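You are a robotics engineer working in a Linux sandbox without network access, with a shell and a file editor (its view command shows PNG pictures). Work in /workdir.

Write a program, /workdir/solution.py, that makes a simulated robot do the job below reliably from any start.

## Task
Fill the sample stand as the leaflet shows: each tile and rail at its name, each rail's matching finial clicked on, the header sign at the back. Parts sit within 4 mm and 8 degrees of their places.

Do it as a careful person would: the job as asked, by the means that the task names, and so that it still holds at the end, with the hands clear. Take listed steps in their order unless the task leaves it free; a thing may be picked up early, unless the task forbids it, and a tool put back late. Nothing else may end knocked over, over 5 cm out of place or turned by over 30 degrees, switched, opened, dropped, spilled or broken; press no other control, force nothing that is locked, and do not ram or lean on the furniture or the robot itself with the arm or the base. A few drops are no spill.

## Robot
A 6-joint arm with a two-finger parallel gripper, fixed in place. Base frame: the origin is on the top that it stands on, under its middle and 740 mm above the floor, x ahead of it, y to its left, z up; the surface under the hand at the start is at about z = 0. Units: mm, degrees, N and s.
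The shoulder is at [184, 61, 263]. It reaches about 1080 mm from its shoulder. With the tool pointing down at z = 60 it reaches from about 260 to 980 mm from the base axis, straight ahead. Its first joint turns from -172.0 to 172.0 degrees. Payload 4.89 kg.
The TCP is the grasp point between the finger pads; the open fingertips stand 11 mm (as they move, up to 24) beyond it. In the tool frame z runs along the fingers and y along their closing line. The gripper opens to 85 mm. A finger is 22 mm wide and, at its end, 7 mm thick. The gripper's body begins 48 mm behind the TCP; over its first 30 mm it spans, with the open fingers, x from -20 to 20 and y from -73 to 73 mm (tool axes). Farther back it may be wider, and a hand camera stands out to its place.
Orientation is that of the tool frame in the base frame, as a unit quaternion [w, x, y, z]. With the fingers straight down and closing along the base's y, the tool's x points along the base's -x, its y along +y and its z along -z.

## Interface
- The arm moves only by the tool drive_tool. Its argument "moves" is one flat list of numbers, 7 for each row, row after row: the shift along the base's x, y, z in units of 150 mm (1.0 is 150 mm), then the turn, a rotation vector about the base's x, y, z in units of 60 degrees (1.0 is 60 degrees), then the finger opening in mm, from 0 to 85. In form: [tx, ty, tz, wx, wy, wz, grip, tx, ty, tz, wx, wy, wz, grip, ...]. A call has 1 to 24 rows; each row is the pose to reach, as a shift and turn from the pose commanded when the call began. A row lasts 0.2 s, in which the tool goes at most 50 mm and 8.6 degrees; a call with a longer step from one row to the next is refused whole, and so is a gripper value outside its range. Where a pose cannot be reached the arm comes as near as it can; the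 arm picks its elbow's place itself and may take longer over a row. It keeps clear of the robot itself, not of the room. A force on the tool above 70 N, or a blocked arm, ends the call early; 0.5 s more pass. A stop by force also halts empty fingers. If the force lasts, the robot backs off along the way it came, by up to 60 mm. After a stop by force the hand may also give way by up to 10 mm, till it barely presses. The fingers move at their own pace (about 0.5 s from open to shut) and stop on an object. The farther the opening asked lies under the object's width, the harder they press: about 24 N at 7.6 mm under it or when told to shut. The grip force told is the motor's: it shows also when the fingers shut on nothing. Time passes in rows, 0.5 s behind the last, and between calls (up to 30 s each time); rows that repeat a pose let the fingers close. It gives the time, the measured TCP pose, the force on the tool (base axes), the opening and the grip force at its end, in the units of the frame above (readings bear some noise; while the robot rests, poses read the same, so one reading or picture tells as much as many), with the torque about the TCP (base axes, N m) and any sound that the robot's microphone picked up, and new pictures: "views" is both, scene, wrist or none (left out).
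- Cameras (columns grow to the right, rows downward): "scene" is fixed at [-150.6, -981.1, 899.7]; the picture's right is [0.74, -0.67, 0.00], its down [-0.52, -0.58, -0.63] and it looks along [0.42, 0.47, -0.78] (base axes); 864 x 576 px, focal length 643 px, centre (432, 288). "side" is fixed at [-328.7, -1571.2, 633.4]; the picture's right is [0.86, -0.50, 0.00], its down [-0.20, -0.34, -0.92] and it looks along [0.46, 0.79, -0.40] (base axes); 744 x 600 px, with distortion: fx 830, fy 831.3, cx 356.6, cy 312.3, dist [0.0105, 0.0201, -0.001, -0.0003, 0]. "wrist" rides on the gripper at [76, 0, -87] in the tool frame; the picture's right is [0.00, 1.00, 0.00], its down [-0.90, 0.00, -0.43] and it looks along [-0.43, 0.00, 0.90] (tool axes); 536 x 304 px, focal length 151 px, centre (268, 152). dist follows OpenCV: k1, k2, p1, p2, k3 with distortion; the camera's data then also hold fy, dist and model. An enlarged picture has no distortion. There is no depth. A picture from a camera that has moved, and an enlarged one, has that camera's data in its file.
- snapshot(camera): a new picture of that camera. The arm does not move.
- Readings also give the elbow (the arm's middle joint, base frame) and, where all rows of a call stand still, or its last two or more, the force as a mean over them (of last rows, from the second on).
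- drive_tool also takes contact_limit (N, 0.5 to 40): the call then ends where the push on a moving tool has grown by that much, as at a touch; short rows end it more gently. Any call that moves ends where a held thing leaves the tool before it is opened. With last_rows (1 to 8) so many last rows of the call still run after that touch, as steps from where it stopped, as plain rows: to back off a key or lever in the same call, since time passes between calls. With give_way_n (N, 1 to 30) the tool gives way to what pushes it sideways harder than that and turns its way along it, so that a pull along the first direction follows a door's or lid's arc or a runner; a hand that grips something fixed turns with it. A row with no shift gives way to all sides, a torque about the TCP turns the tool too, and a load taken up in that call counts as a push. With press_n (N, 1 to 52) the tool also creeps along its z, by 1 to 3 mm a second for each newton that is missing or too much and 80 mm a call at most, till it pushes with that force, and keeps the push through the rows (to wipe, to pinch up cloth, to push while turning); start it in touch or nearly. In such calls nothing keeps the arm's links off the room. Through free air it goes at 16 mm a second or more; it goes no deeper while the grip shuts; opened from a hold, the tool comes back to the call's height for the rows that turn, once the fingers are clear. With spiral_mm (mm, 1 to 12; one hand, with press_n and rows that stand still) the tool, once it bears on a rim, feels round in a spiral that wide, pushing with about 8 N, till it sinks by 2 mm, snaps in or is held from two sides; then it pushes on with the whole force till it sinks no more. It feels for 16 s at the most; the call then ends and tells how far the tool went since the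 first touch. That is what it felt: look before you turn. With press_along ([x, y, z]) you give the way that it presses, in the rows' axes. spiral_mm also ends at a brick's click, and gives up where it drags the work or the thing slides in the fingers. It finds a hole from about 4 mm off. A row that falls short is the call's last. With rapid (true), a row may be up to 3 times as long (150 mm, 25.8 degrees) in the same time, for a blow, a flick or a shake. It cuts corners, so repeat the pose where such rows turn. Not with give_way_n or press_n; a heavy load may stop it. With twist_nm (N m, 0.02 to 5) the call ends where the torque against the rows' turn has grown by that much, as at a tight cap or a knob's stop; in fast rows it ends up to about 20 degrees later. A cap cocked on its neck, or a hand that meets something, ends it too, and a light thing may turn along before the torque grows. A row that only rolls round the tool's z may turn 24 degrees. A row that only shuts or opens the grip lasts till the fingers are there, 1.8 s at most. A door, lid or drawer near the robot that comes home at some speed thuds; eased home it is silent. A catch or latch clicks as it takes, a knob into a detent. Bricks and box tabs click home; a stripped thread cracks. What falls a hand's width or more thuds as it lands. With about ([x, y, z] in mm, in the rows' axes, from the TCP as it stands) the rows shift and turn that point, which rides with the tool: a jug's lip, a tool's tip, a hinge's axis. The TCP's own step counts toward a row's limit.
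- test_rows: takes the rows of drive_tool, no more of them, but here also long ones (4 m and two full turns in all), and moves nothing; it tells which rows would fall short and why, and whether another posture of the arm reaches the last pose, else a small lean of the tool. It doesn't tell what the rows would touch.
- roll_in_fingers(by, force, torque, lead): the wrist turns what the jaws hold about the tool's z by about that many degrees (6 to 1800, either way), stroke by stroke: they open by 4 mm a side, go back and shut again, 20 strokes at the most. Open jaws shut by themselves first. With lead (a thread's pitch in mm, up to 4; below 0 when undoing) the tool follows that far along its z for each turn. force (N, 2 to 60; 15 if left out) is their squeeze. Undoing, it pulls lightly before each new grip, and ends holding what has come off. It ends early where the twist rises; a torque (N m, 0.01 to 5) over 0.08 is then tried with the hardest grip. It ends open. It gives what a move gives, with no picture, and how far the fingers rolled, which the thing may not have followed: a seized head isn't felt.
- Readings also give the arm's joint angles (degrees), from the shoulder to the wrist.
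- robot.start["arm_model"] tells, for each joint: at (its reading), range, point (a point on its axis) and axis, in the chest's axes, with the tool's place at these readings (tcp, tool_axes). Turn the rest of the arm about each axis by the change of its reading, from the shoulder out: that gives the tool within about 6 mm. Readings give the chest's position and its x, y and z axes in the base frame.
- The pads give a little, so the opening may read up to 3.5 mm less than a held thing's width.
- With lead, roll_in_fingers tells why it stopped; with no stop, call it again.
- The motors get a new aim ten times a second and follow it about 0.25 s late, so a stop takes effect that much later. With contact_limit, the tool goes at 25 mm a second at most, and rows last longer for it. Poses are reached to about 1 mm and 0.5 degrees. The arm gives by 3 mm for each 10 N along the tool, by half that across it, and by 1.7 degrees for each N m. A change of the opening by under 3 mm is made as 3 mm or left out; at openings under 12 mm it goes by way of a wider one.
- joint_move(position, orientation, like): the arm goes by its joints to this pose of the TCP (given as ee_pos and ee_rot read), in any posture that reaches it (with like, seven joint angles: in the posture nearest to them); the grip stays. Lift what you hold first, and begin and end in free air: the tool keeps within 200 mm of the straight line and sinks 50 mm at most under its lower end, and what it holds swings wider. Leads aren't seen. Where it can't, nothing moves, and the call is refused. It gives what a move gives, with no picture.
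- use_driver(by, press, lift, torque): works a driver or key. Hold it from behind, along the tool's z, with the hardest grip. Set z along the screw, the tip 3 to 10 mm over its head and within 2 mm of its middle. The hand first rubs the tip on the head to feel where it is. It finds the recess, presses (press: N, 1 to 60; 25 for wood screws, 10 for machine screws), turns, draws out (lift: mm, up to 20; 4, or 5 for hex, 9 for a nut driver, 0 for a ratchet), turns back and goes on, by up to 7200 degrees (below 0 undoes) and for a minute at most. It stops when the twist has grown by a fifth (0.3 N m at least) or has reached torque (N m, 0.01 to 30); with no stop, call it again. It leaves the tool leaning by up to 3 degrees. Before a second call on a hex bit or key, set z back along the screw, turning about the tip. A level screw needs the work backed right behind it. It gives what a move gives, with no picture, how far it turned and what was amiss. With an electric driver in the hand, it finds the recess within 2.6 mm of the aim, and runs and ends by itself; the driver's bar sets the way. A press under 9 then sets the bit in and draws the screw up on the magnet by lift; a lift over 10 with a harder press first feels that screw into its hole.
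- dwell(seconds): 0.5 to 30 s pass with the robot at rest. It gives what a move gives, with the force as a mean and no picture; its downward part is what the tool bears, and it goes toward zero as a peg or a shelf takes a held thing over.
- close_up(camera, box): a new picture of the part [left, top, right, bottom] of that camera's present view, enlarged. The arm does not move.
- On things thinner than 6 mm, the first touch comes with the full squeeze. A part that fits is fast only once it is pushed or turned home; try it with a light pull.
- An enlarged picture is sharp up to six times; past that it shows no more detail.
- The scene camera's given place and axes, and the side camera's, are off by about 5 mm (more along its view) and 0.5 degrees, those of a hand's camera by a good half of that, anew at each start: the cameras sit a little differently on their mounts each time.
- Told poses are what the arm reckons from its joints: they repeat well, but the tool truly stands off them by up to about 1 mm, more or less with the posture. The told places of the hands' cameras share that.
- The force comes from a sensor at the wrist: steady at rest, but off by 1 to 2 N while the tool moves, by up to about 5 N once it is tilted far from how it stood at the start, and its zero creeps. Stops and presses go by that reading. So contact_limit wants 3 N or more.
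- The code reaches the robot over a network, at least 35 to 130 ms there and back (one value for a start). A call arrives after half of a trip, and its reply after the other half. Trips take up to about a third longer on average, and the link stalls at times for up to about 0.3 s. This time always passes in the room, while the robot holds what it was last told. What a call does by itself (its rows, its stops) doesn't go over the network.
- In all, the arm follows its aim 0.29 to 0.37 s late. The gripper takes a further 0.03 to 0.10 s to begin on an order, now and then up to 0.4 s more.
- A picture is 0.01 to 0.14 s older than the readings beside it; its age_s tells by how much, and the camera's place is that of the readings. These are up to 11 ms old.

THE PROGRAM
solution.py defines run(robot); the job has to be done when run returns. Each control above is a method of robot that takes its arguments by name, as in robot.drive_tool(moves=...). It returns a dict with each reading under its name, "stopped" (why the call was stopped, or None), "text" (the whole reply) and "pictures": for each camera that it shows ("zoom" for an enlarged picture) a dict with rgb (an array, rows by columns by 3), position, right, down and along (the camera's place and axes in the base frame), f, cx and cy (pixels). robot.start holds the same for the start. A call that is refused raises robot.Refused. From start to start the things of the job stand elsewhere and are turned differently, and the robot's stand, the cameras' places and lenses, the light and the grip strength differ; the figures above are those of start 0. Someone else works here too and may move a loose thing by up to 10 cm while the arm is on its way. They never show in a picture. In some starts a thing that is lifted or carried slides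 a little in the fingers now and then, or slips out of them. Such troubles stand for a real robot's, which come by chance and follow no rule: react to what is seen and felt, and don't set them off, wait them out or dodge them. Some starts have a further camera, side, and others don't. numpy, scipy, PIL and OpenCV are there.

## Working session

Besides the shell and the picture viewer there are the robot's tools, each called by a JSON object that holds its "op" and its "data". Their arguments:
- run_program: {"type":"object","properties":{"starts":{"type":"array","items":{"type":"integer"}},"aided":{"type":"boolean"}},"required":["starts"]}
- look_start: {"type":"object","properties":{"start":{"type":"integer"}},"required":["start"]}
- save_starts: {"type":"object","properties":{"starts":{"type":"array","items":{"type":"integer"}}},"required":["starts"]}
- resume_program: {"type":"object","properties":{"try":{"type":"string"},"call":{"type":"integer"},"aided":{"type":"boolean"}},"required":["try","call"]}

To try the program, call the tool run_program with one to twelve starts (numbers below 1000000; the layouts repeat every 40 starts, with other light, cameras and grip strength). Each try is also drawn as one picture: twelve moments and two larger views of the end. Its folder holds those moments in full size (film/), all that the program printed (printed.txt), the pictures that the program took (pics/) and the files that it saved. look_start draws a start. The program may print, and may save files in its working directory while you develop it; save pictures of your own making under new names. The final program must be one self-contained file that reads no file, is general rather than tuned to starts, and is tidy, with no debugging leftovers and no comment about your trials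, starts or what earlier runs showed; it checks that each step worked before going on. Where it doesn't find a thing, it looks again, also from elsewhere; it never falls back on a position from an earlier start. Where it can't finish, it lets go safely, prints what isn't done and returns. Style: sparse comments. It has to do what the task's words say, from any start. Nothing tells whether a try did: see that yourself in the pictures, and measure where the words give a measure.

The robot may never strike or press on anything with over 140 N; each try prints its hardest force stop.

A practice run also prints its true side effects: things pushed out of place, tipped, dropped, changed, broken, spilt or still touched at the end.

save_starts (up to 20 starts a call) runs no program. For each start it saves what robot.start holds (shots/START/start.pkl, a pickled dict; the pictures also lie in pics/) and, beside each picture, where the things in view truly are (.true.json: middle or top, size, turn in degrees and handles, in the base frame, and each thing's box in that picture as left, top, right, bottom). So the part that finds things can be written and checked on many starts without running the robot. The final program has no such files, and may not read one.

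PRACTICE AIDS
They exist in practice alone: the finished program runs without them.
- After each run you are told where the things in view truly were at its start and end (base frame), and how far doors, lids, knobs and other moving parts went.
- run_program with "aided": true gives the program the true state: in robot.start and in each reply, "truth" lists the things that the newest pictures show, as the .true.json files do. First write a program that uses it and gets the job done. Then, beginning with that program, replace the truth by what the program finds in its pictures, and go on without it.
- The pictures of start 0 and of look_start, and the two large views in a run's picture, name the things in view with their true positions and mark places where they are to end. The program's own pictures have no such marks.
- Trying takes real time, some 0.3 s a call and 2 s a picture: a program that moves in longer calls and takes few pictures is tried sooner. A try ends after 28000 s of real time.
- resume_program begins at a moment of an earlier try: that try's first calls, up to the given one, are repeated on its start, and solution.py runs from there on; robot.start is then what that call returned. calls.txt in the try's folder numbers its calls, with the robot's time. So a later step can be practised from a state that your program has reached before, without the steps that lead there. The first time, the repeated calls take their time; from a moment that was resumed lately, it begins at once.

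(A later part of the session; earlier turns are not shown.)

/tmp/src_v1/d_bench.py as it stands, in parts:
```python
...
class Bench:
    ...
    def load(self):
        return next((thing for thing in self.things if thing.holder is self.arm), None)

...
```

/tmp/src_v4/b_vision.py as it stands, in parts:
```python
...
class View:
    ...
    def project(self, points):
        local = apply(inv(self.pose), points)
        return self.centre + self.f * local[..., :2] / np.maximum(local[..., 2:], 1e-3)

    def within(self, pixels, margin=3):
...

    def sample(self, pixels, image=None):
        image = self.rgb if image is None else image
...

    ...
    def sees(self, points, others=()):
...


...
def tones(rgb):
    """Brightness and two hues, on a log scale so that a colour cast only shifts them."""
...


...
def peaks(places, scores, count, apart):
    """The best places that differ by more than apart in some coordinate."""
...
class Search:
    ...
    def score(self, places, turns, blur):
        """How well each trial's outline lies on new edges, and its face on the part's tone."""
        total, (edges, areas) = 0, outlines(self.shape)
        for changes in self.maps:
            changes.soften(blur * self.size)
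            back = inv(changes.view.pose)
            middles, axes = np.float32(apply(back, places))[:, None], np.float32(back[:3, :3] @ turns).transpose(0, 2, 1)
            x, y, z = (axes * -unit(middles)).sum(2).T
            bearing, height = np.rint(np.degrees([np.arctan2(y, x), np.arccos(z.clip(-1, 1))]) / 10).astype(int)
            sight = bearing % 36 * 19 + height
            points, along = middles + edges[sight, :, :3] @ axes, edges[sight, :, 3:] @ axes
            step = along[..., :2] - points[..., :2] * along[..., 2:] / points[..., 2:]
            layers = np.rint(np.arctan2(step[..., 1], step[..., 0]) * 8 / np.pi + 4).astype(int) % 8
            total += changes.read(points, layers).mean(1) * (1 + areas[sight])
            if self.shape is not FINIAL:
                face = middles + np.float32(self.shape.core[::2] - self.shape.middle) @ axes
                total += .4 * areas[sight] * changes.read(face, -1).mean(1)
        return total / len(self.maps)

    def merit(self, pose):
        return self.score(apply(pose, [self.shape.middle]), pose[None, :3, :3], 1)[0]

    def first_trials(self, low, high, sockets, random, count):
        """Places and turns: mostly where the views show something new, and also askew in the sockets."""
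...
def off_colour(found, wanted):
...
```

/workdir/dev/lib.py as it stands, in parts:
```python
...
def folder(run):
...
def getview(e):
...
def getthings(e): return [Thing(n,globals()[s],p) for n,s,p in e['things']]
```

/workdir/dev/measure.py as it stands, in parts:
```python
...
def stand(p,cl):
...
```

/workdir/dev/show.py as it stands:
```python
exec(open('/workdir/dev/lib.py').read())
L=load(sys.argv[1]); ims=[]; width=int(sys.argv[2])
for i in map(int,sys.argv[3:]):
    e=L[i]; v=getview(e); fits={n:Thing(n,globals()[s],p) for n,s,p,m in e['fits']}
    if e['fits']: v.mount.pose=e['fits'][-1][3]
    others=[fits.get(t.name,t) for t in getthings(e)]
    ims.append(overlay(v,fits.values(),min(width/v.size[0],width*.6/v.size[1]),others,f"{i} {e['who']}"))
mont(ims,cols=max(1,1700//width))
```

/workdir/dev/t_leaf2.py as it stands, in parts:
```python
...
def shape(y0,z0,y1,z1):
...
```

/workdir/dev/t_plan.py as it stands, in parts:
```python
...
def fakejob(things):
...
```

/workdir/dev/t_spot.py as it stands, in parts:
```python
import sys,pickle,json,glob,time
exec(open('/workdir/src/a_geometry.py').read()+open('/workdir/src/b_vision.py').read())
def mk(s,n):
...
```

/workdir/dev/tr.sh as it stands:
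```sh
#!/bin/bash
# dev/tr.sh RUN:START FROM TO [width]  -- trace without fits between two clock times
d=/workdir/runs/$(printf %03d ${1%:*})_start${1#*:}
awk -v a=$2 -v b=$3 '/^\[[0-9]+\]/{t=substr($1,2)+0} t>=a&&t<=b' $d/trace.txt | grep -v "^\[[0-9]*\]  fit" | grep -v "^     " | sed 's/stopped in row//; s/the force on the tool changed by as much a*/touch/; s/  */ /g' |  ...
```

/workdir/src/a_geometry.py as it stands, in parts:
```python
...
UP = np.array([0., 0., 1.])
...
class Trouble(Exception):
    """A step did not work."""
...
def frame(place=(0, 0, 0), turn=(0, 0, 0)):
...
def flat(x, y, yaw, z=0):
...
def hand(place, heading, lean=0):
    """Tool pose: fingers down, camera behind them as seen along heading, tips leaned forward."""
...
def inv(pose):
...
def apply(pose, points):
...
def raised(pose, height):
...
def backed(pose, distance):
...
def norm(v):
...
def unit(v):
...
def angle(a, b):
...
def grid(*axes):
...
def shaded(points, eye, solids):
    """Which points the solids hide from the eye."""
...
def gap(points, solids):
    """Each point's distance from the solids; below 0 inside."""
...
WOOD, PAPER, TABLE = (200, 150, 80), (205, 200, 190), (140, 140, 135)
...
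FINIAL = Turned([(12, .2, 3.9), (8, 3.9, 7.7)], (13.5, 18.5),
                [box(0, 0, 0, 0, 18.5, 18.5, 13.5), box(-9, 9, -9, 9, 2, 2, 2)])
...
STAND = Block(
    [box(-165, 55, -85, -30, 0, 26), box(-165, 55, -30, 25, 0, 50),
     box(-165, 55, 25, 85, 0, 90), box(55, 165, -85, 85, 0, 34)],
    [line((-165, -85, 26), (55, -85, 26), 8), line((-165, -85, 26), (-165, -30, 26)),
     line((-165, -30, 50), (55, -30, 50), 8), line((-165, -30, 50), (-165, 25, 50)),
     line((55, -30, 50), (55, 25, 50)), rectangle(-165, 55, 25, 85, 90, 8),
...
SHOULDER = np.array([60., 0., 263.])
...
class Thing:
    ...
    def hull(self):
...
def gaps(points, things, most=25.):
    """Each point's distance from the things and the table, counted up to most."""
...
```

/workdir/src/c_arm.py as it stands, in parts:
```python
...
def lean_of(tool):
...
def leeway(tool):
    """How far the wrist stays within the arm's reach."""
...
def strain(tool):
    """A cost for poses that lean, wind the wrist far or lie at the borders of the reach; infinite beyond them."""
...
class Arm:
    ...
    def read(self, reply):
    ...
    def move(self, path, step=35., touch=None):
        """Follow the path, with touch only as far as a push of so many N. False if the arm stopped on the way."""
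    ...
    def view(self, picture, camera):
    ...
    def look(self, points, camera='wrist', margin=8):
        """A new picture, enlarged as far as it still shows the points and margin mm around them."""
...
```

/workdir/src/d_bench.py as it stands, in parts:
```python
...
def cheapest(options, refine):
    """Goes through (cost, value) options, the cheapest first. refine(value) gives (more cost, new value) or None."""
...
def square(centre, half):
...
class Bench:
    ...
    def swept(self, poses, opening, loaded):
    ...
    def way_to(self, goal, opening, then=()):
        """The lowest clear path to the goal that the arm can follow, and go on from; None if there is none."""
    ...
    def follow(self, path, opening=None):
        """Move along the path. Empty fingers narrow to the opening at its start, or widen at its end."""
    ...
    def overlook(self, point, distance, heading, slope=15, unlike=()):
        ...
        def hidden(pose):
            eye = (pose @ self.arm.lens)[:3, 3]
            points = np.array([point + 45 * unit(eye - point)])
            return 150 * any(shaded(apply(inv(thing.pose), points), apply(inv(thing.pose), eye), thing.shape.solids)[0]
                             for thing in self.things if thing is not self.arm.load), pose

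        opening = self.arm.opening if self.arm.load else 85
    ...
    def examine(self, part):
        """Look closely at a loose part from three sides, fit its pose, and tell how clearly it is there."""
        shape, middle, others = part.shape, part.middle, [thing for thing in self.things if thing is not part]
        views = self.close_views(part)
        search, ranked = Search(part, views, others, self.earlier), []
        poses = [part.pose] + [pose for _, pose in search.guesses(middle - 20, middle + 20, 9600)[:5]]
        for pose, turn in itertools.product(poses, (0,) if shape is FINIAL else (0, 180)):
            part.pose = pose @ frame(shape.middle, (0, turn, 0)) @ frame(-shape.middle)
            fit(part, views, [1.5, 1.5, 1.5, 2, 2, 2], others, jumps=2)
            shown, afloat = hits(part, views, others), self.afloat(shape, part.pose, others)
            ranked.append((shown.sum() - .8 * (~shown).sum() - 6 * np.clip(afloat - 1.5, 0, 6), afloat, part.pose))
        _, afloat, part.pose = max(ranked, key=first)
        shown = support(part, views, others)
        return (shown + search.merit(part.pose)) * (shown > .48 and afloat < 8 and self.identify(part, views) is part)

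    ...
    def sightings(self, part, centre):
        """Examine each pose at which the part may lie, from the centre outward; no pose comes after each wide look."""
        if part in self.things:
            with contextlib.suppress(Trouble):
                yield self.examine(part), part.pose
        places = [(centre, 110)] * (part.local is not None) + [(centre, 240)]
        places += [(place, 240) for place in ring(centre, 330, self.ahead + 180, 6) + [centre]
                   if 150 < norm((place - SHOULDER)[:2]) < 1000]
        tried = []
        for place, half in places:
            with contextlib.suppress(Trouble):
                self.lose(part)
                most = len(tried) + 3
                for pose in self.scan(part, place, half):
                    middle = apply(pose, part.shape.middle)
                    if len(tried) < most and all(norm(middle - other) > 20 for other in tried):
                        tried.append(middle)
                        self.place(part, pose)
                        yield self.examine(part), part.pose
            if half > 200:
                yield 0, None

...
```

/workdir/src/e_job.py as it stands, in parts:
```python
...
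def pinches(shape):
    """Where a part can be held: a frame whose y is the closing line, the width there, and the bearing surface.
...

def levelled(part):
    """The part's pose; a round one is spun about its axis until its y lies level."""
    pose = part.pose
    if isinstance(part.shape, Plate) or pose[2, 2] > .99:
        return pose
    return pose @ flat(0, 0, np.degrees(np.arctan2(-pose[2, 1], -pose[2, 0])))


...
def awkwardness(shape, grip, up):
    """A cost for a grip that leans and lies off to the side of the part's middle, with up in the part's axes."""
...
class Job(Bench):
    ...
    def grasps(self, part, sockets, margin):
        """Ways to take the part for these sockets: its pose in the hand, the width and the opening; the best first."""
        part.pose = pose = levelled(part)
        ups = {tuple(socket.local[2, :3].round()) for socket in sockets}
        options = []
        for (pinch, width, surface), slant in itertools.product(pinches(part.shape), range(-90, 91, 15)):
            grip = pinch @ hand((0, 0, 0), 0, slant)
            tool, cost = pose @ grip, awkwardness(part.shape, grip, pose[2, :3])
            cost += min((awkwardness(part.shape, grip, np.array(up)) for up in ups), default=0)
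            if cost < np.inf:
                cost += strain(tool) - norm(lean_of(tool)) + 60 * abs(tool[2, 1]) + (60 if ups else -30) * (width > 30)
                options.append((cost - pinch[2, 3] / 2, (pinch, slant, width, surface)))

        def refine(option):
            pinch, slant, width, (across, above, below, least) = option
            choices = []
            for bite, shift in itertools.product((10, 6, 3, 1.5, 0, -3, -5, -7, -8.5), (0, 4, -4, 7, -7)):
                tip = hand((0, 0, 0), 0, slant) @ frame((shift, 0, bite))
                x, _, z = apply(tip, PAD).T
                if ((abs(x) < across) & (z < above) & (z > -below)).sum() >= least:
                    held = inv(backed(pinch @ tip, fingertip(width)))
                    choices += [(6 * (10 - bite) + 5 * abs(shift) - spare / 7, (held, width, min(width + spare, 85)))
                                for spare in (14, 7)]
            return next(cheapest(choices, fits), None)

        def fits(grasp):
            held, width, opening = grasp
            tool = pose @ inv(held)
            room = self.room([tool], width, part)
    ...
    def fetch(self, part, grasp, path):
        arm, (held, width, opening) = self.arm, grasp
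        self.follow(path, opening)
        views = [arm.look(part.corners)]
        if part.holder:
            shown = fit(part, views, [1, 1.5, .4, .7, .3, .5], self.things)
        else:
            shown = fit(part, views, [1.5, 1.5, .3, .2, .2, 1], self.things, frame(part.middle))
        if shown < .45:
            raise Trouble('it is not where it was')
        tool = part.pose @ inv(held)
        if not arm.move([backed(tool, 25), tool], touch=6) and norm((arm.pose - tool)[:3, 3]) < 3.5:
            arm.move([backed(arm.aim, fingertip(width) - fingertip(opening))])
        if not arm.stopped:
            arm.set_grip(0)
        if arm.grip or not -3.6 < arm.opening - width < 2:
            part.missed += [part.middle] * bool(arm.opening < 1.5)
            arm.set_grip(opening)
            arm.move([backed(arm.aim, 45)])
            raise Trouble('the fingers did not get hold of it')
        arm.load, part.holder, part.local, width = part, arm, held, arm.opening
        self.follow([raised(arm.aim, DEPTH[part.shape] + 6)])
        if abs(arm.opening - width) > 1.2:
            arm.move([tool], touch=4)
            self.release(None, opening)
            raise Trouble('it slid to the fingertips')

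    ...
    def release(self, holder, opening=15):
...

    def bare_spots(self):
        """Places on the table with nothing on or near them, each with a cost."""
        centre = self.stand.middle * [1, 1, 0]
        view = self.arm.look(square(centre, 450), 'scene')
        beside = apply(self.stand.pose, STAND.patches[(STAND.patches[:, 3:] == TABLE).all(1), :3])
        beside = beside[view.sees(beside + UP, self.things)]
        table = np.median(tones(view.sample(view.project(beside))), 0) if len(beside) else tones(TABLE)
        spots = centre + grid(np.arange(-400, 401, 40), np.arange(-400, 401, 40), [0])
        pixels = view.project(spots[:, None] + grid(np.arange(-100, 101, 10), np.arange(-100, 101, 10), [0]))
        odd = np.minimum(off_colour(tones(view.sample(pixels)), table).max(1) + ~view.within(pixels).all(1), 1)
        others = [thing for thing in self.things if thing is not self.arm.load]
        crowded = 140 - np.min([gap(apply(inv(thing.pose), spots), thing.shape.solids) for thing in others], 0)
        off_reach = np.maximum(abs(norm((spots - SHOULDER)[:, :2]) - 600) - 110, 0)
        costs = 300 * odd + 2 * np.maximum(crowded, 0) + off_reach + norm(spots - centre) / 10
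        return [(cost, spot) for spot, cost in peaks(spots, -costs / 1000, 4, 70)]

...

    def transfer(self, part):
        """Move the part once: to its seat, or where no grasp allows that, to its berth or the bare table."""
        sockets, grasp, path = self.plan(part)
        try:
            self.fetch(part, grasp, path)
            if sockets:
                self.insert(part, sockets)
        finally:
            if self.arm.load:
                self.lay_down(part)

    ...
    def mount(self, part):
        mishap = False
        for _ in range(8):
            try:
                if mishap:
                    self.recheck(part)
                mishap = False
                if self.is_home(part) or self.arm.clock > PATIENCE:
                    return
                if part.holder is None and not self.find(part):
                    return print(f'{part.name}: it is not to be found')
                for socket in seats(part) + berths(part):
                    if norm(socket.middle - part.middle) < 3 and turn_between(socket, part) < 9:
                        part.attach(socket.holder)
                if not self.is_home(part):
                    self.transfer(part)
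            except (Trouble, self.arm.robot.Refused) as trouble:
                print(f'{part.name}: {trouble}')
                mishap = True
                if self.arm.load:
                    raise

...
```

```bash
cd /workdir; f(){ n=$(grep -n "$2" runs/019_start$1/trace.txt | head -1 | cut -d: -f1); tail -n +$((n-${4:-5})) runs/019_start$1/trace.txt | grep -v "^\[[0-9]*\]  fit [^f]" | grep -v "^     " | grep -v "\] sits" | sed 's/stopped in row//; s/the force on the tool changed by as much a*/touch/; s/  */ /g' | cut -c1-190 | head -$3; }; echo 56; f 56 "did not get hold" 40 22; echo; dev/tr.sh 19:60 1027 1262 | grep -v "\] sits" | head -30; echo; dev/tr.sh 19:59 380 1040 | grep -v "\] sits" | head -50
```

```text
56
[1518] HEARD thud F [0.6 0.4 0.2]
brass finial: it slipped out of the fingers
[1542] scan brass finial 163 [ 382.39 -533.02 0. ] 110 TRUE [402.0, -502.0, 13.0] yaw -158.0 tilt 80 
[1572] examine brass finial 0.0 166 merit 0.38 sup 0.37 [ 296.89 -501.8 58.58] [0.7 0.31 0.64] TRUE [402.0, -502.0, 13.0] yaw -158.0 tilt 80
[1606] scan brass finial 169 [ 382.39 -533.02 0. ] 240 TRUE [402.0, -502.0, 13.0] yaw -158.0 tilt 80 
[1631] examine brass finial 1.36 172 merit 0.77 sup 0.6 [ 403.02 -504.8 14.48] [-0.2 0.03 0.98] TRUE [402.0, -502.0, 13.0] yaw -158.0 tilt 80
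[1669] examine brass finial 0.0 175 merit 0.62 sup 0.4 [ 299.39 -358.68 62.42] [0.87 0.01 0.49] TRUE [402.0, -502.0, 13.0] yaw -158.0 tilt 80
[1705] examine brass finial 0.0 178 merit 0.48 sup 0.36 [ 295.72 -491.41 53.24] [ 0.97 0.03 -0.22] TRUE [402.0, -502.0, 13.0] yaw -158.0 tilt 80
[1705] plan brass finial to brass rail width (27.0, 41.0) tcp in part [-8.52 -2.28 33.78] [ 0.48 0.13 -0.87] lean [-4.71 18.26 0. ] roll 115 room 3.7
[1733] fit fetch brass finial v[179] 0.51 d[-0.19 0.05 -0.02] [ 0.03 0. -0.07]
brass finial: the fingers did not get hold of it
[1784] examine brass finial 1.29 184 merit 0.73 sup 0.55 [ 402.42 -509.01 14.07] [-0.24 0.15 0.96] TRUE [401.0, -506.0, 13.0] yaw -161.0 tilt 81
[1822] scan brass finial 187 [ 382.39 -533.02 0. ] 110 TRUE [401.0, -506.0, 13.0] yaw -161.0 tilt 81 
[1850] scan brass finial 190 [ 382.39 -533.02 0. ] 240 TRUE [401.0, -506.0, 13.0] yaw -161.0 tilt 81 
[1878] examine brass finial 1.36 193 merit 0.85 sup 0.51 [ 402.45 -509.06 14.06] [-0.38 -0.01 0.92] TRUE [401.0, -506.0, 13.0] yaw -161.0 tilt 81
[1916] examine brass finial 0.0 196 merit 0.64 sup 0.41 [ 239.04 -420.66 29.82] [ 0.96 0.01 -0.29] TRUE [401.0, -506.0, 13.0] yaw -161.0 tilt 81
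[1952] examine brass finial 0.0 199 merit 0.52 sup 0.42 [ 297.15 -361.16 65.96] [0.88 0.01 0.48] TRUE [401.0, -506.0, 13.0] yaw -161.0 tilt 81
[1952] plan brass finial to brass rail width (27.0, 41.0) tcp in part [-12.47 0. 30.97] [ 0.71 0. -0.71] lean [-0.35 22.58 0. ] roll 121 room 4.3
[1978] fit fetch brass finial v[200] 0.37 d[ 0.14 -0.1 0.14] [-0.02 -0.01 0.04]
brass finial: it is not where it was
[2007] scan brass finial 203 [ 382.39 -533.02 0. ] 110 TRUE [401.0, -506.0, 13.0] yaw -161.0 tilt 81 
[2037] examine brass finial 0.0 206 merit 0.42 sup 0.32 [ 292.2 -504.42 63.07] [0.4 0.2 0.9] TRUE [401.0, -506.0, 13.0] yaw -161.0 tilt 81
[2069] scan brass finial 209 [ 382.39 -533.02 0. ] 240 TRUE [401.0, -506.0, 13.0] yaw -161.0 tilt 81 
[2099] scan brass finial 212 [ 52.39 -534.19 0. ] 240 TRUE [401.0, -506.0, 13.0] yaw -161.0 tilt 81 
[2130] examine brass finial 0.0 215 merit 0.52 sup 0.36 [ 275.31 -360.23 44.87] [-0.83 -0.01 -0.56] TRUE [401.0, -506.0, 13.0] yaw -161.0 tilt 81
[2165] examine brass finial 0.0 218 merit 0.6 sup 0.33 [ 240.96 -368.86 33.53] [ 0.99 -0.03 -0.1 ] TRUE [401.0, -506.0, 13.0] yaw -161.0 tilt 81
[2200] examine brass finial 0.0 221 merit 0.52 sup 0.29 [ 235.53 -357.19 34.19] [ 0.36 -0.36 0.86] TRUE [401.0, -506.0, 13.0] yaw -161.0 tilt 81
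[2228] scan brass finial 224 [ 218.41 -819.4 0. ] 240 TRUE [401.0, -506.0, 13.0] yaw -161.0 tilt 81 
[2255] scan brass finial 227 [ 216.38 -247.82 0. ] 240 TRUE [401.0, -506.0, 13.0] yaw -161.0 tilt 81 
[2284] examine brass finial 0.0 230 merit 0.54 sup 0.42 [ 245.02 -347.84 46.54] [0.88 0.01 0.47] TRUE [401.0, -506.0, 13.0] yaw -161.0 tilt 81
[2317] examine brass finial 1.22 233 merit 0.72 sup 0.5 [ 402.39 -508.71 14.25] [-0.26 0.19 0.95] TRUE [401.0, -506.0, 13.0] yaw -161.0 tilt 81
[2349] examine brass finial 0.0 236 merit 0.17 sup 0.23 [ 233.64 -488.9 39.31] [-0. 0. 1.] TRUE [401.0, -506.0, 13.0] yaw -161.0 tilt 81
[2374] scan brass finial 239 [ 548.41 -818.22 0. ] 240 TRUE [401.0, -506.0, 13.0] yaw -161.0 tilt 81 
[2399] scan brass finial 242 [ 546.38 -246.65 0. ] 240 TRUE [401.0, -506.0, 13.0] yaw -161.0 tilt 81 
[2427] examine brass finial 0.0 245 merit 0.17 sup 0.43 [ 304.25 -411.41 81.93] [0.95 0. 0.32] TRUE [401.0, -506.0, 13.0] yaw -161.0 tilt 81
[2463] examine brass finial 0.67 248 merit 0.19 sup 0.48 [ 337.9 -478.02 79.83] [ 0.98 0.01 -0.22] TRUE [401.0, -506.0, 13.0] yaw -161.0 tilt 81
[2497] examine brass finial 0.0 251 merit 0.07 sup 0.31 [ 338.69 -393.01 79.96] [ 0.98 0.01 -0.17] TRUE [401.0, -506.0, 13.0] yaw -161.0 tilt 81
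[2526] scan brass finial 254 [ 712.39 -531.85 0. ] 240 TRUE [401.0, -506.0, 13.0] yaw -161.0 tilt 81 
[2552] scan brass finial 257 [ 382.39 -533.02 0. ] 240 TRUE [401.0, -506.0, 13.0] yaw -161.0 tilt 81 
[2582] examine brass finial 0.0 260 merit 0.62 sup 0.42 [ 299.9 -363.59 62.22] [0.87 0.01 0.48] TRUE [401.0, -506.0, 13.0] yaw -161.0 tilt 81

[1027] fetched brass finial o 26.0
[1035] stop: 9: touch [606.8 -1.9 26.9] F [ 1.6 0.8 -0.7] o 26.0
[1037] laid down brass finial [606.83 -1.85 13.26] [ 0.71 -0. -0.71]
[1057] examine brass finial 2.03 128 merit 1.18 sup 0.85 [606.4 -1.98 12.4 ] [ 0.74 0.01 -0.67] TRUE [604.0, -2.0, 14.0] yaw -100.0 tilt 132
[1057] plan brass finial to table width (27.0, 41.0) tcp in part [-9.65 0. 8.85] [0.71 0. 0.71] lean [ 0.03 -2.96 0. ] roll -15 room 1.8
[1081] fetched brass finial o 26.0
[1088] stop: 9: touch [ 567.1 -122. 26.8] F [ 0.6 1.3 -0.8] o 26.0
[1090] laid down brass finial [ 567.15 -122.01 13.16] [ 0.62 -0.35 -0.7 ]
[1126] examine brass finial 2.0 135 merit 1.15 sup 0.85 [ 566.74 -121.85 12.07] [ 0.64 -0.38 -0.67] TRUE [565.0, -121.0, 14.0] yaw -130.0 tilt 132
[1126] plan brass finial to table width (27.0, 41.0) tcp in part [-9.65 0. 8.85] [0.71 0. 0.71] lean [-1.59 -2.71 0. ] roll 2 room 1.5
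[1151] fetched brass finial o 26.0
[1155] stop: 15: the held thing left the tool; the command [607.5 -1.8 57.5] F [ 0.8 0.1 -0.2] o 0.0
brass finial: it slipped out of the fingers
[1177] scan brass finial 140 [607.5 -1.72 0. ] 110 TRUE [535.0, -13.0, 13.0] yaw 173.0 tilt 79 
[1203] examine brass finial 1.92 143 merit 1.15 sup 0.77 [534. -10.48 13.63] [-0.3 0.94 0.18] TRUE [535.0, -13.0, 13.0] yaw 173.0 tilt 79
[1203] plan brass finial to brass rail width (27.0, 41.0) tcp in part [-12.47 0. 30.97] [ 0.71 -0. -0.71] lean [-32.82 -10.33 0. ] roll 68 room 2.5
[1231] fetched brass finial o 26.9
[1238] sight brass finial True over seat [-0.58 -0.29 37.2 ] yaw 0.3 up [0.51 0.18] 1.00 lean [43.04 12.77 -0. ] roll 9
[1241] stop: 12: touch [ 413.7 -282.4 121.3] F [0.7 0.8 1.1] o 26.5
[1241] sunk to 1.1
[1243] HEARD snap F [ 0.9 1. 18. ]
The stand is filled.
[1262] END real 1455 cpu 281

[381] plan blue tile to stand width (8, 22) tcp in part [ 0. -0. 75.18] [-0. 0. -1.] lean [ 0.14 0.18 -0. ] roll -33 room 25.0
[393] fetched blue tile o 8.2
[398] sight blue tile True over seat [ 1.45 0.84 43.23] yaw -0.3 up [-0. -0.24] 1.00 lean [-0.05 0.05 0. ] roll -36
[402] stop: 13: touch [ 653.6 -259.3 84.7] F [ 0.1 -0.1 1.2] o 8.2
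[402] sunk to -0.5
[405] plan nickel rail to stand width (20, 34) tcp in part [ 0. -0. 80.02] [-0. 0. -1.] lean [ 0.21 -0.01 0. ] roll -2 room 13.7
[419] fetched nickel rail o 19.5
[423] sight nickel rail True over seat [-0.15 -1. 51.91] yaw 0.2 up [ 0.3 -0.23] 1.00 lean [ 0.03 0. -0. ] roll 13
[428] stop: 15: touch [ 412.6 -366.1 89.6] F [0.5 0. 1.1] o 19.5
[428] sunk to 0.2
[431] plan copper rail to stand width (20, 34) tcp in part [-0. -0. 80.02] [ 0. 0. -1.] lean [ 0.16 0.01 -0. ] roll -3 room 15.0
[444] fetched copper rail o 19.9
[449] sight copper rail True over seat [-0.12 -0.55 51.67] yaw 0.1 up [ 0.44 -0.13] 1.00 lean [ 0. -0.02 0. ] roll 32
[454] stop: 15: touch [ 412.2 -312.5 89.6] F [0.2 0.3 1.3] o 19.9
[454] sunk to 0.3
[457] plan brass rail to stand width (20, 34) tcp in part [-0. -0. 80.02] [ 0. 0. -1.] lean [ 0.14 0.1 -0. ] roll 6 room 25.0
[470] fetched brass rail o 19.9
[474] sight brass rail True over seat [-0.27 -0.69 53.03] yaw -0.0 up [ 0.44 -0.34] 1.00 lean [ 0.01 -0.03 0. ] roll 36
[479] stop: 15: touch [ 411.8 -258.3 89.3] F [0.3 0.1 1.3] o 19.9
[479] sunk to 0.6
[509] scan nickel finial 84 [ 230.15 -320.62 -0. ] 240 TRUE [325.0, -159.0, 16.0] yaw 11.0 tilt 0 
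[541] examine nickel finial 1.54 87 merit 0.86 sup 0.68 [ 325.08 -158.68 19.66] [-0. 0. 1.] TRUE [325.0, -159.0, 16.0] yaw 11.0 tilt 0
[541] plan nickel finial to nickel rail width (27.0, 41.0) tcp in part [-0. -0. 32.14] [ 0. 0. -1.] lean [-0.06 -0.14 0. ] roll -6 room 9.6
[567] fetched nickel finial o 26.9
[574] sight nickel finial True over seat [ 0.36 0.1 36.19] yaw 0.1 up [-0.62 -0.32] 1.00 lean [ 0.13 -0.09 0. ] roll -2
[579] stop: 12: touch [ 412.9 -366.1 124.9] F [ 0.1 -0.3 1.9] o 26.9
[579] sunk to 1.5
[581] HEARD snap F [-0.6 1.7 15.5]
[611] examine copper finial 1.87 94 merit 1.07 sup 0.8 [ 321.49 -245.77 27.95] [0.02 0. 1. ] TRUE [321.0, -246.0, 25.0] yaw 127.0 tilt 0
[611] plan copper finial to copper rail width (27.0, 41.0) tcp in part [-0. -0. 32.14] [ 0. 0. -1.] lean [-0.21 1.03 0. ] roll 2 room 9.7
[635] fetched copper finial o 26.1
[641] sight copper finial True over seat [ 0.45 -0.56 36.81] yaw -0.0 up [ 0.29 -0.38] 1.00 lean [ 0.23 -0.1 0. ] roll 2
[645] stop: 12: touch [ 411.8 -312.6 124.4] F [0.1 0.4 2.3] o 26.1
[645] sunk to 1.4
[647] HEARD snap F [ 0.2 1.9 13.7]
[677] scan brass finial 101 [ 230.15 -320.62 -0. ] 240 TRUE [175.0, -275.0, 25.0] yaw 0.0 tilt 0 
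[710] examine brass finial 0.72 104 merit 0.18 sup 0.54 [ 153.42 -281.61 -2.81] [ 0.99 -0. -0.1 ] TRUE [249.0, -281.0, 25.0] yaw -11.0 tilt 0
[738] scan brass finial 107 [229.38 9.38 0. ] 240 TRUE [249.0, -281.0, 25.0] yaw -11.0 tilt 0 
[761] scan brass finial 110 [ -56.02 -156.28 0. ] 240 TRUE [249.0, -281.0, 25.0] yaw -11.0 tilt 0 
[791] scan brass finial 113 [ 515.55 -154.96 0. ] 240 TRUE [249.0, -281.0, 25.0] yaw -11.0 tilt 0 
[827] scan brass finial 116 [ -55.26 -486.28 0. ] 240 TRUE [249.0, -281.0, 25.0] yaw -11.0 tilt 0 
[858] scan brass finial 119 [ 516.31 -484.96 0. ] 240 TRUE [249.0, -281.0, 25.0] yaw -11.0 tilt 0 
[891] examine brass finial 0.0 122 merit 0.0 sup 0.27 [ 477.82 -266.67 47.74] [0. 0.02 1. ] TRUE [249.0, -281.0, 25.0] yaw -11.0 tilt 0
[926] scan brass finial 125 [ 230.91 -650.62 0. ] 240 TRUE [249.0, -281.0, 25.0] yaw -11.0 tilt 0 
[954] scan brass finial 128 [ 230.15 -320.62 -0. ] 240 TRUE [249.0, -281.0, 25.0] yaw -11.0 tilt 0 
[985] examine brass finial 2.05 131 merit 1.27 sup 0.78 [ 248.91 -280.69 28.29] [0.01 0.01 1. ] TRUE [249.0, -281.0, 25.0] yaw -11.0 tilt 0
[985] plan brass finial to brass rail width (27.0, 41.0) tcp in part [ 0. -0. 32.14] [-0. 0. -1.] lean [-0.41 0.47 0. ] roll 5 room 9.6
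[1009] fetched brass finial o 26.1
[1014] sight brass finial True over seat [ 0.48 0.1 36.45] yaw -0.1 up [0.31 0.09] 1.00 lean [ 0.26 -0.06 0. ] roll 6
[1019] stop: 12: touch [ 412.1 -258.9 124.8] F [-0.4 0.2 2.4] o 26.1
```

```bash
cd /workdir; python3 dev/show.py 19:56 560 161 162 163 170 171 172 179 182 183 184 191 192
```

```text
(no output)
```

View /tmp/o.png

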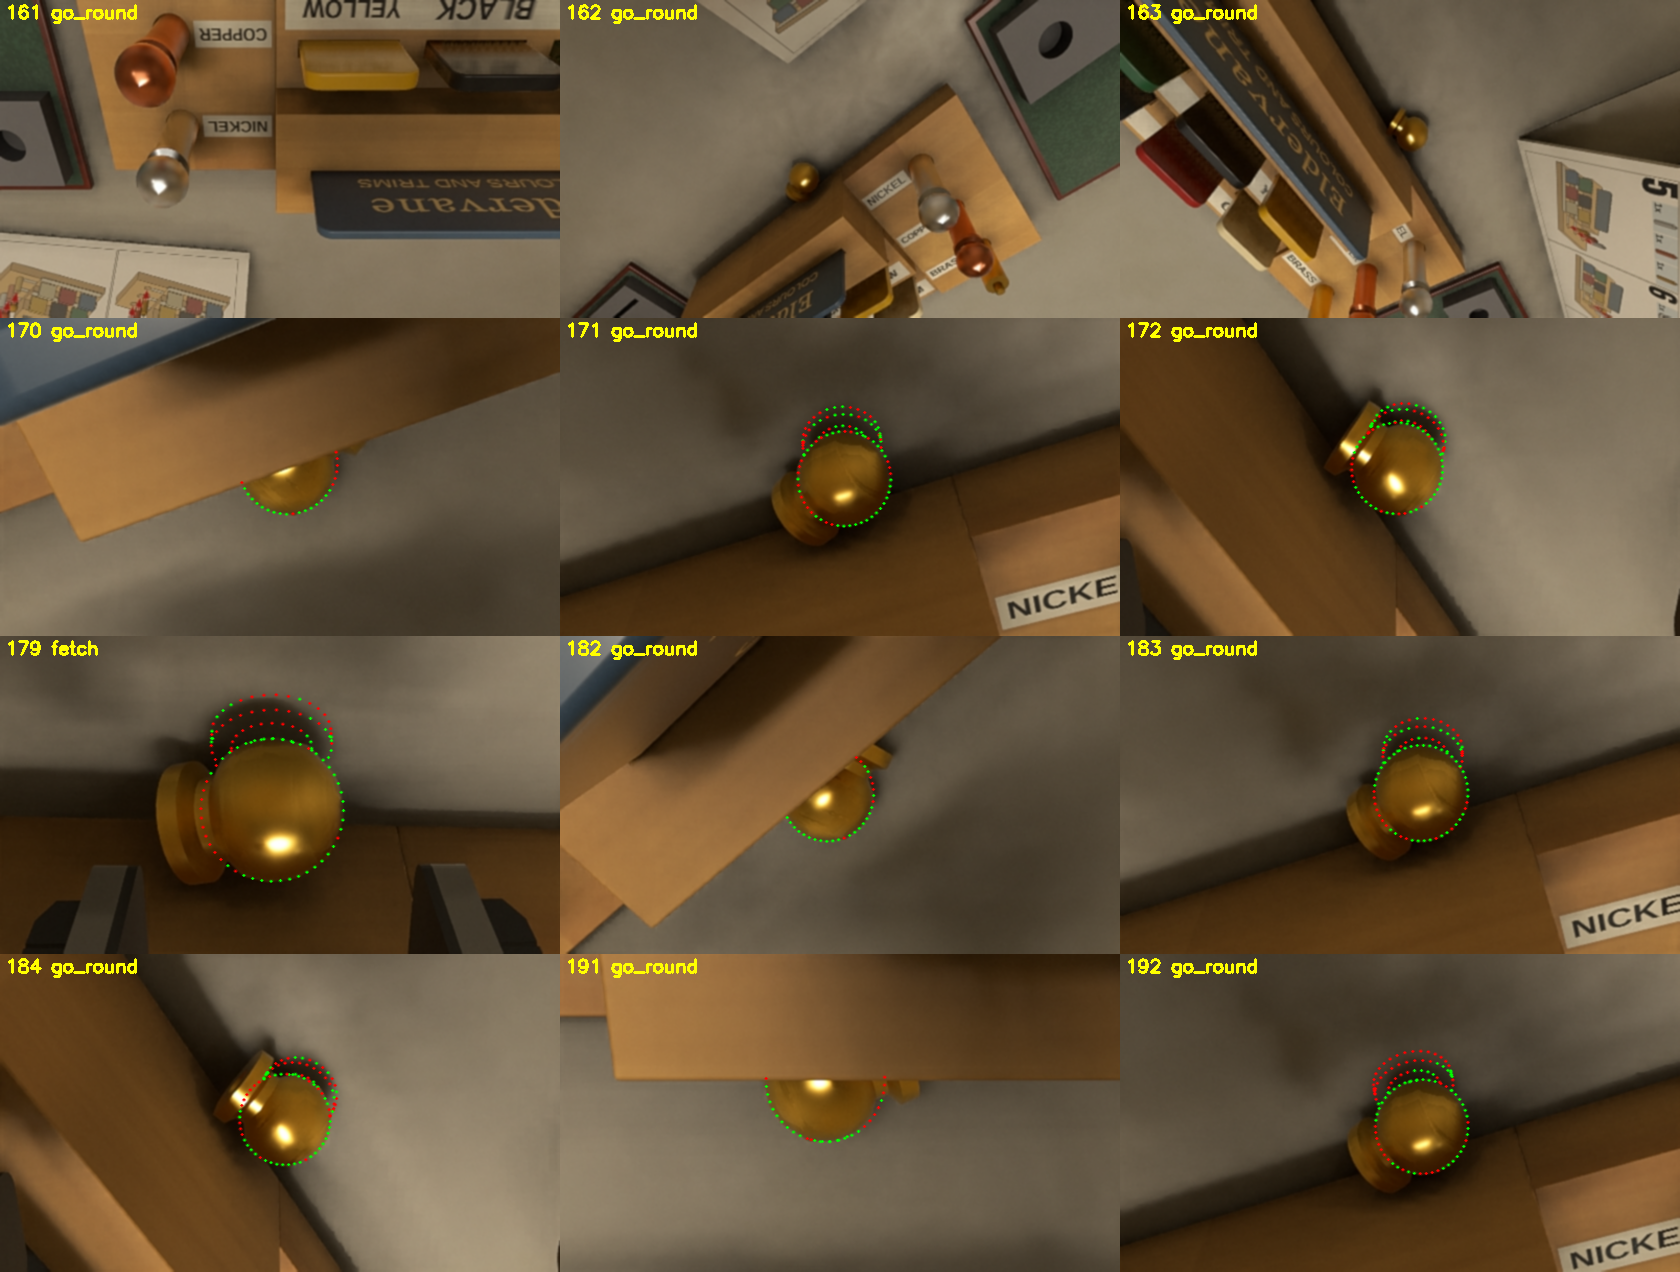

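```bash
cd /workdir; cat dev/t_fin2.py; cat dev/t_plan.py
```

```text
exec(open('/workdir/dev/t_fin.py').read().split('cases=[]')[0])
for run,i,name,tr,tilt,es in pickle.load(open('/tmp/fin.pkl','rb'))[int(sys.argv[1])::2]:
    t0=time.time()
    views=[getview(e) for e in es]; things=getthings(es[0]); part=[t for t in things if t.name==name][0]; others=[t for t in things if t is not part]
    part.tone=tones(METALS[name.split()[0]])
    s=Search(part,views,things,[]); g=s.guesses(part.middle-16,part.middle+16,9600)
    ranked=[]
    for m,part.pose in g:
        shown,afloat=hits(part,views,others),abs(gaps(part.hull,others).min())
        ranked.append((shown.sum()-.7*(~shown).sum()-4*np.clip(afloat-1.5,0,6),afloat,part.pose,shown.mean(),m))
    ranked.sort(key=first,reverse=True); best=ranked[0]
    second=([r for r in ranked if angle(r[2][:3,2],best[2][:3,2])>25]+[[-99]])[0]
    print(run,i,name[:6],len(views),'tilt',tilt,round(angle(best[2][:3,2],UP)),'err',apply(best[2],(0,0,16))-tr,'axis',best[2][:3,2],f'score {best[0]:.0f} 2nd {second[0]:.0f} sup {best[3]:.2f} merit {best[4]:.2f}/{g[0][0]:.2f} t{time.time()-t0:.0f}',flush=True)
exec(open('/workdir/dev/lib.py').read())
class FakeArm:
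    load=None; opening=85; grip=85
    def __init__(s): s.aim=hand((450,-200,250),-90); s.lens=frame((76,0,-87))
    def reaches(s,*path): return strain(path[-1])<np.inf
    def shortfalls(s,path): return [i for i,p in enumerate(path) if leeway(p)<0]
def fakejob(things):
    j=Job.__new__(Job); j.arm=FakeArm(); j.things=things; j.floor=45; j.clicked=set()
    for t in things:
        if t.shape is STAND: j.stand=t
        if t.shape is TILE_BOARD: j.tile_board=t
        if t.shape is RAIL_BOARD: j.rail_board=t
    return j
if __name__=='__main__':
  L=load('10:54'); th=getthings(L[60]); j=fakejob(th); by={t.name:t for t in th}
  def show(p):
    t0=time.time()
    try:
        so,(held,w,o),path=j.plan(p); tool=p.pose@inv(held)
        print(p.name,'->',so[0].holder.name if so else 'table',w,o,'tcp in part',inv(held)[:3,3],inv(held)[:3,2],'lean',lean_of(tool),'room',round(j.room([tool],w,p),1),round(time.time()-t0,1),'s')
    except Trouble as e: print(p.name,e,round(time.time()-t0,1),'s')
  def lying(p,x,y,yaw,tilt=90,z=None):
    p.holder=None; p.local=flat(x,y,yaw)@frame(turn=(tilt,0,0))@frame(-p.shape.middle); p.local=raised(p.local,-p.hull[:,2].min()+(z or 0))
  p=by['red tile']; p.seat=(j.stand,TILE_SEATS[4]); p.berth=(j.tile_board,TILE_BERTHS[0])
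  for yaw in (0,90,180,270): lying(p,520,-100,yaw); show(p)
  lying(p,520,-180,0); show(p)
  p=by['header sign']; p.seat=(j.stand,SIGN_SEAT); p.berth=(j.tile_board,SIGN_BERTH)
  for yaw in (0,90): lying(p,620,-50,yaw); show(p)
  p.holder=j.tile_board; p.local=berths(p)[2].local; show(p)
  p.local=berths(p)[0].local; show(p)
  p=by['brass rail']; p.seat=(j.stand,RAIL_SEATS[2]); p.berth=(j.rail_board,RAIL_BERTHS[0])
  for yaw in (0,90,180,270): lying(p,420,-120,yaw); show(p)
  j.things.remove(p)
  p=Thing('copper finial',FINIAL); p.seat=(by['copper rail'],FINIAL_SEAT); j.things.append(p)
  p.local=frame((326.6,-287,8.7),(0,53,0)); show(p)
  p.local=frame((420,-120,0)); show(p)
  lying(p,420,-120,30,86); show(p)
  p.local=frame((900,200,0)); show(p)
```

```bash
cd /workdir; cp -r src /tmp/src_v5; python3 - <<'E'
def sub(f,a,b):
    s=open(f).read(); assert s.count(a)==1,(f,a,s.count(a)); open(f,'w').write(s.replace(a,b))
A,B,C,D,E='src/a_geometry.py','src/b_vision.py','src/c_arm.py','src/d_bench.py','src/e_job.py'
sub(B,"""                total += .4 * areas[sight] * changes.read(face, -1).mean(1)
        return total / len(self.maps)
""","""                total += .4 * areas[sight] * changes.read(face, -1).mean(1)
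        if self.shape is FINIAL:
            rim = places[:, None] + (FINIAL.hull[:8] - FINIAL.middle) @ turns.transpose(0, 2, 1)
            sunk = -gaps(rim.reshape(-1, 3), self.things, 1).reshape(-1, 8).min(1)
            total -= .3 * np.clip(sunk - 1 - blur / 3, 0, 4)
        return total / len(self.maps)
""")
sub(D,"""            ranked.append((shown.sum() - .8 * (~shown).sum() - 6 * np.clip(afloat - 1.5, 0, 6), afloat, part.pose))
""","""            unlikely = np.clip((abs(afloat) if shape is FINIAL else afloat) - 1.5, 0, 6)
            ranked.append((shown.sum() - .8 * (~shown).sum() - 10 * unlikely, afloat, part.pose))
""")
sub(D,"""            points = np.array([point + 45 * unit(eye - point)])
            return 150 * any(shaded(apply(inv(thing.pose), points), apply(inv(thing.pose), eye), thing.shape.solids)[0]
                             for thing in self.things if thing is not self.arm.load), pose
""","""            points = square(point + 45 * unit(eye - point), 11)
            masks = [shaded(apply(inv(thing.pose), points), apply(inv(thing.pose), eye), thing.shape.solids)
                     for thing in self.things if thing is not self.arm.load]
            return 200 * np.any(masks, 0).mean(), pose
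""")
sub(D,"places = [(centre, 110)] * (part.local is not None) + [(centre, 240)]","places = [(centre, 240 if part.local is None else 110), (centre, 240)]")
sub(E,'''def levelled(part):''','''def hugs(finial):
    """Pinches across both the ball and the collar, for a finial that lies too cramped for the others."""
    for heading in range(0, 360, 15):
        pinch = inv(finial.pose) @ flat(*finial.middle[:2], heading, finial.middle[2])
        extra = max(18.3 * abs(pinch[2, 1]) + 12 * norm(pinch[:2, 1]) - 13.5, 0)
        yield pinch @ frame((0, -np.sign(pinch[2, 1]) * extra / 2, 0)), FINIAL.width + extra, (3, 3, 3, 32)


def levelled(part):''')
sub(E,"""        ups = {tuple(socket.local[2, :3].round()) for socket in sockets}
        options = []
        for (pinch, width, surface), slant in itertools.product(pinches(part.shape), range(-90, 91, 15)):
            grip = pinch @ hand((0, 0, 0), 0, slant)
            tool, cost = pose @ grip, awkwardness(part.shape, grip, pose[2, :3])
            cost += min((awkwardness(part.shape, grip, np.array(up)) for up in ups), default=0)
            if cost < np.inf:
                cost += strain(tool) - norm(lean_of(tool)) + 60 * abs(tool[2, 1]) + (60 if ups else -30) * (width > 30)
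                options.append((cost - pinch[2, 3] / 2, (pinch, slant, width, surface)))
""","""        ups = {tuple(socket.local[2, :3].round()) for socket in sockets}
        righting = part.shape is FINIAL and not sockets

        def prospect(grip, width):
            if righting:
                up = UP if pose[2, 2] > -.3 else np.array([-1., 0., 0.])
                return min(awkwardness(FINIAL, grip, up), 300) + 20 * (width - FINIAL.width)
            leans = [awkwardness(part.shape, grip, np.array(up)) for up in ups]
            return min(leans) + 60 * (width > 30) if sockets else -30 * (width > 30)

        options, choices = [], itertools.chain(pinches(part.shape), hugs(part) if righting else ())
        for (pinch, width, surface), slant in itertools.product(choices, range(-90, 91, 15)):
            grip = pinch @ hand((0, 0, 0), 0, slant)
            tool, cost = pose @ grip, awkwardness(part.shape, grip, pose[2, :3]) + prospect(grip, width)
            if cost < np.inf:
                cost += strain(tool) - norm(lean_of(tool)) + 60 * abs(tool[2, 1]) - pinch[2, 3] / 2
                options.append((cost, (pinch, slant, width, surface)))
""")
sub(E,"if arm.grip or not -3.6 < arm.opening - width < 2:","if arm.grip or not (FINIAL.width if part.shape is FINIAL else width) - 3.6 < arm.opening < width + 2:")
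s=open(E).read()
a=s.index("    def bare_spots"); b=s.index("    def transfer")
s=s[:a]+'''    def oddness(self, view, points):
        """How unlike the bare table the view looks at each point."""
        beside = apply(self.stand.pose, STAND.patches[(STAND.patches[:, 3:] == TABLE).all(1), :3])
        beside = beside[view.sees(beside + UP, self.things)]
        table = np.median(tones(view.sample(view.project(beside))), 0) if len(beside) else tones(TABLE)
        pixels = view.project(points)
        return np.minimum(off_colour(tones(view.sample(pixels)), table) + ~view.within(pixels), 1)

    def bare_spots(self):
        """Places on the table with nothing on or near them, each with a cost."""
        arm, centre = self.arm, self.stand.middle * [1, 1, 0]
        views = [arm.view(arm.cameras['scene'], 'scene'), arm.look(square(centre, 450), 'scene')]
        spots = centre + grid(np.arange(-400, 401, 40), np.arange(-400, 401, 40), [0])
        around = spots[:, None] + grid(np.arange(-100, 101, 10), np.arange(-100, 101, 10), [0])
        odd = np.min([self.oddness(view, around) for view in views], 0).max(1)
        others = [thing for thing in self.things if thing is not arm.load]
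        crowded = 140 - np.min([gap(apply(inv(thing.pose), spots), thing.shape.solids) for thing in others], 0)
        off_reach = np.maximum(abs(norm((spots - SHOULDER)[:, :2]) - 560) - 110, 0)
        costs = 300 * odd + 2 * np.maximum(crowded, 0) + off_reach + (norm(spots - centre) + norm(spots - arm.load.middle)) / 10
        return [(-1000 * merit, spot) for spot, merit in peaks(spots, -costs / 1000, 4, 70)]

    def lay_down(self, part):
        """Put the held part on the bare table: as flat as the hand allows, but a finial on its foot or else its side."""
        arm, options = self.arm, []
        others = [thing for thing in self.things if thing is not part]
        for (cost, spot), heading, lean in itertools.product(self.bare_spots(), range(0, 360, 30), range(-45, 46, 15)):
            tool = hand(spot, heading, lean)
            tool = raised(tool, 1 - self.swept([tool], arm.opening, True)[:, 2].min())
            pose = tool @ part.local
            middle, axis = apply(pose, part.shape.middle), pose[:3, 2]
            next_hand = hand(middle, np.degrees(np.arctan2(axis[1], axis[0])), -45)
            cost += strain(tool) / 2 + 4 * middle[2] + max(45 - leeway(next_hand), 0)
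            cost -= gaps(backed(next_hand, 150)[None, :3, 3], others, 70)[0]
            if part.shape is FINIAL:
                cost += np.interp(angle(axis, UP), [0, 45, 85, 110, 132, 180], [0, 350, 120, 300, 240, 350])
            options.append((cost, tool))
        for _, tool in itertools.islice(cheapest(options, lambda tool: (0, tool)), 40):
            if path := self.way_to(raised(tool, 30), arm.opening, [tool]):
                self.follow(path)
                arm.move([raised(tool, -3)], touch=4)
                return self.release(None)
        raise Trouble('there is nowhere to put it down')

'''+s[b:]
s=s.replace("        for _ in range(8):\n            try:\n                if mishap","        for _ in range(12):\n            try:\n                if mishap")
s=s.replace("""            choices = []
            for bite, shift""","""            bites = []
            for bite, shift""").replace("""                    choices += [(6 * (10 - bite) + 5 * abs(shift) - spare / 7, (held, width, min(width + spare, 85)))
                                for spare in (14, 7)]
            return next(cheapest(choices, fits), None)""","""                    bites += [(6 * (10 - bite) + 5 * abs(shift) - spare / 7, (held, width, min(width + spare, 85)))
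                              for spare in (14, 7)]
            return next(cheapest(bites, fits), None)""")
open(E,'w').write(s)
E
cat > dev/t_exam.py <<'E'
# offline examine of finials on logged views: t_exam.py PART OF RUN...
exec(open('/workdir/dev/t_plan.py').read().split("if __name__")[0])
k=0
for run in sys.argv[3:]:
  for d in sorted(glob.glob(f'/workdir/runs/{int(run):03d}_*')) if ':' not in run else [folder(run)]:
    L=pickle.load(open(d+'/log.pkl','rb'))
    for i,e in enumerate(L):
        if 'scan' in e and e['scan'][4]==20 and e['scan'][1]=='FINIAL':
            name=e['scan'][0]; tr=[t for t in e['truth'] if t['name']==name]
            th=getthings(L[i-2]); p=[t for t in th if t.name==name][0]
            if not tr or norm(p.middle-tr[0]['centre'])>15: continue
            k+=1
            if k%int(sys.argv[2])!=int(sys.argv[1]): continue
            if tr[0]['tilt']==0 and k%5: continue
            t0=time.time(); j=fakejob(th); j.earlier=[]; j.parts=[p]; p.tone=e['scan'][2]
            j.close_views=lambda part:[getview(x) for x in L[i-2:i+1]]
            m=j.examine(p); old=e['fits'][-1][2]
            print(d[-11:],i,name[:6],'true',tr[0]['tilt'],'new',round(angle(p.pose[:3,2],UP)),'old',round(angle(old[:3,2],UP)),'diff',round(angle(old[:3,2],p.pose[:3,2])),f'merit {m:.2f} t{time.time()-t0:.0f}',flush=True)
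E
export OMP_NUM_THREADS=1; (python3 dev/t_exam.py 0 2 19 17 > /tmp/e0 &  python3 dev/t_exam.py 1 2 19 17 > /tmp/e1; wait); sort /tmp/e0 /tmp/e1 | awk '{d=$5-$7; if (d<0) d=-d; if (d>4 || $11>4 || $13<1.6) print}'; cat /tmp/e0 /tmp/e1 | wc -l
```

```text
017_start79 97 nickel true 90 new 89 old 89 diff 0 merit 1.42 t9
019_start50 118 nickel true 135 new 136 old 136 diff 0 merit 1.37 t8
019_start50 189 nickel true 135 new 135 old 135 diff 0 merit 1.42 t8
019_start50 242 nickel true 135 new 135 old 135 diff 0 merit 1.58 t8
019_start50 252 nickel true 135 new 135 old 135 diff 0 merit 1.46 t9
019_start50 79 nickel true 135 new 136 old 136 diff 0 merit 1.47 t9
019_start50 89 nickel true 135 new 136 old 136 diff 0 merit 1.56 t9
019_start56 172 brass  true 80 new 2 old 12 diff 13 merit 0.87 t8
019_start56 184 brass  true 81 new 20 old 16 diff 8 merit 0.00 t8
019_start56 193 brass  true 81 new 20 old 22 diff 2 merit 0.00 t8
019_start56 263 brass  true 81 new 21 old 24 diff 3 merit 0.00 t8
019_start64 89 nickel true 0 new 0 old 0 diff 0 merit 1.49 t7
66
```

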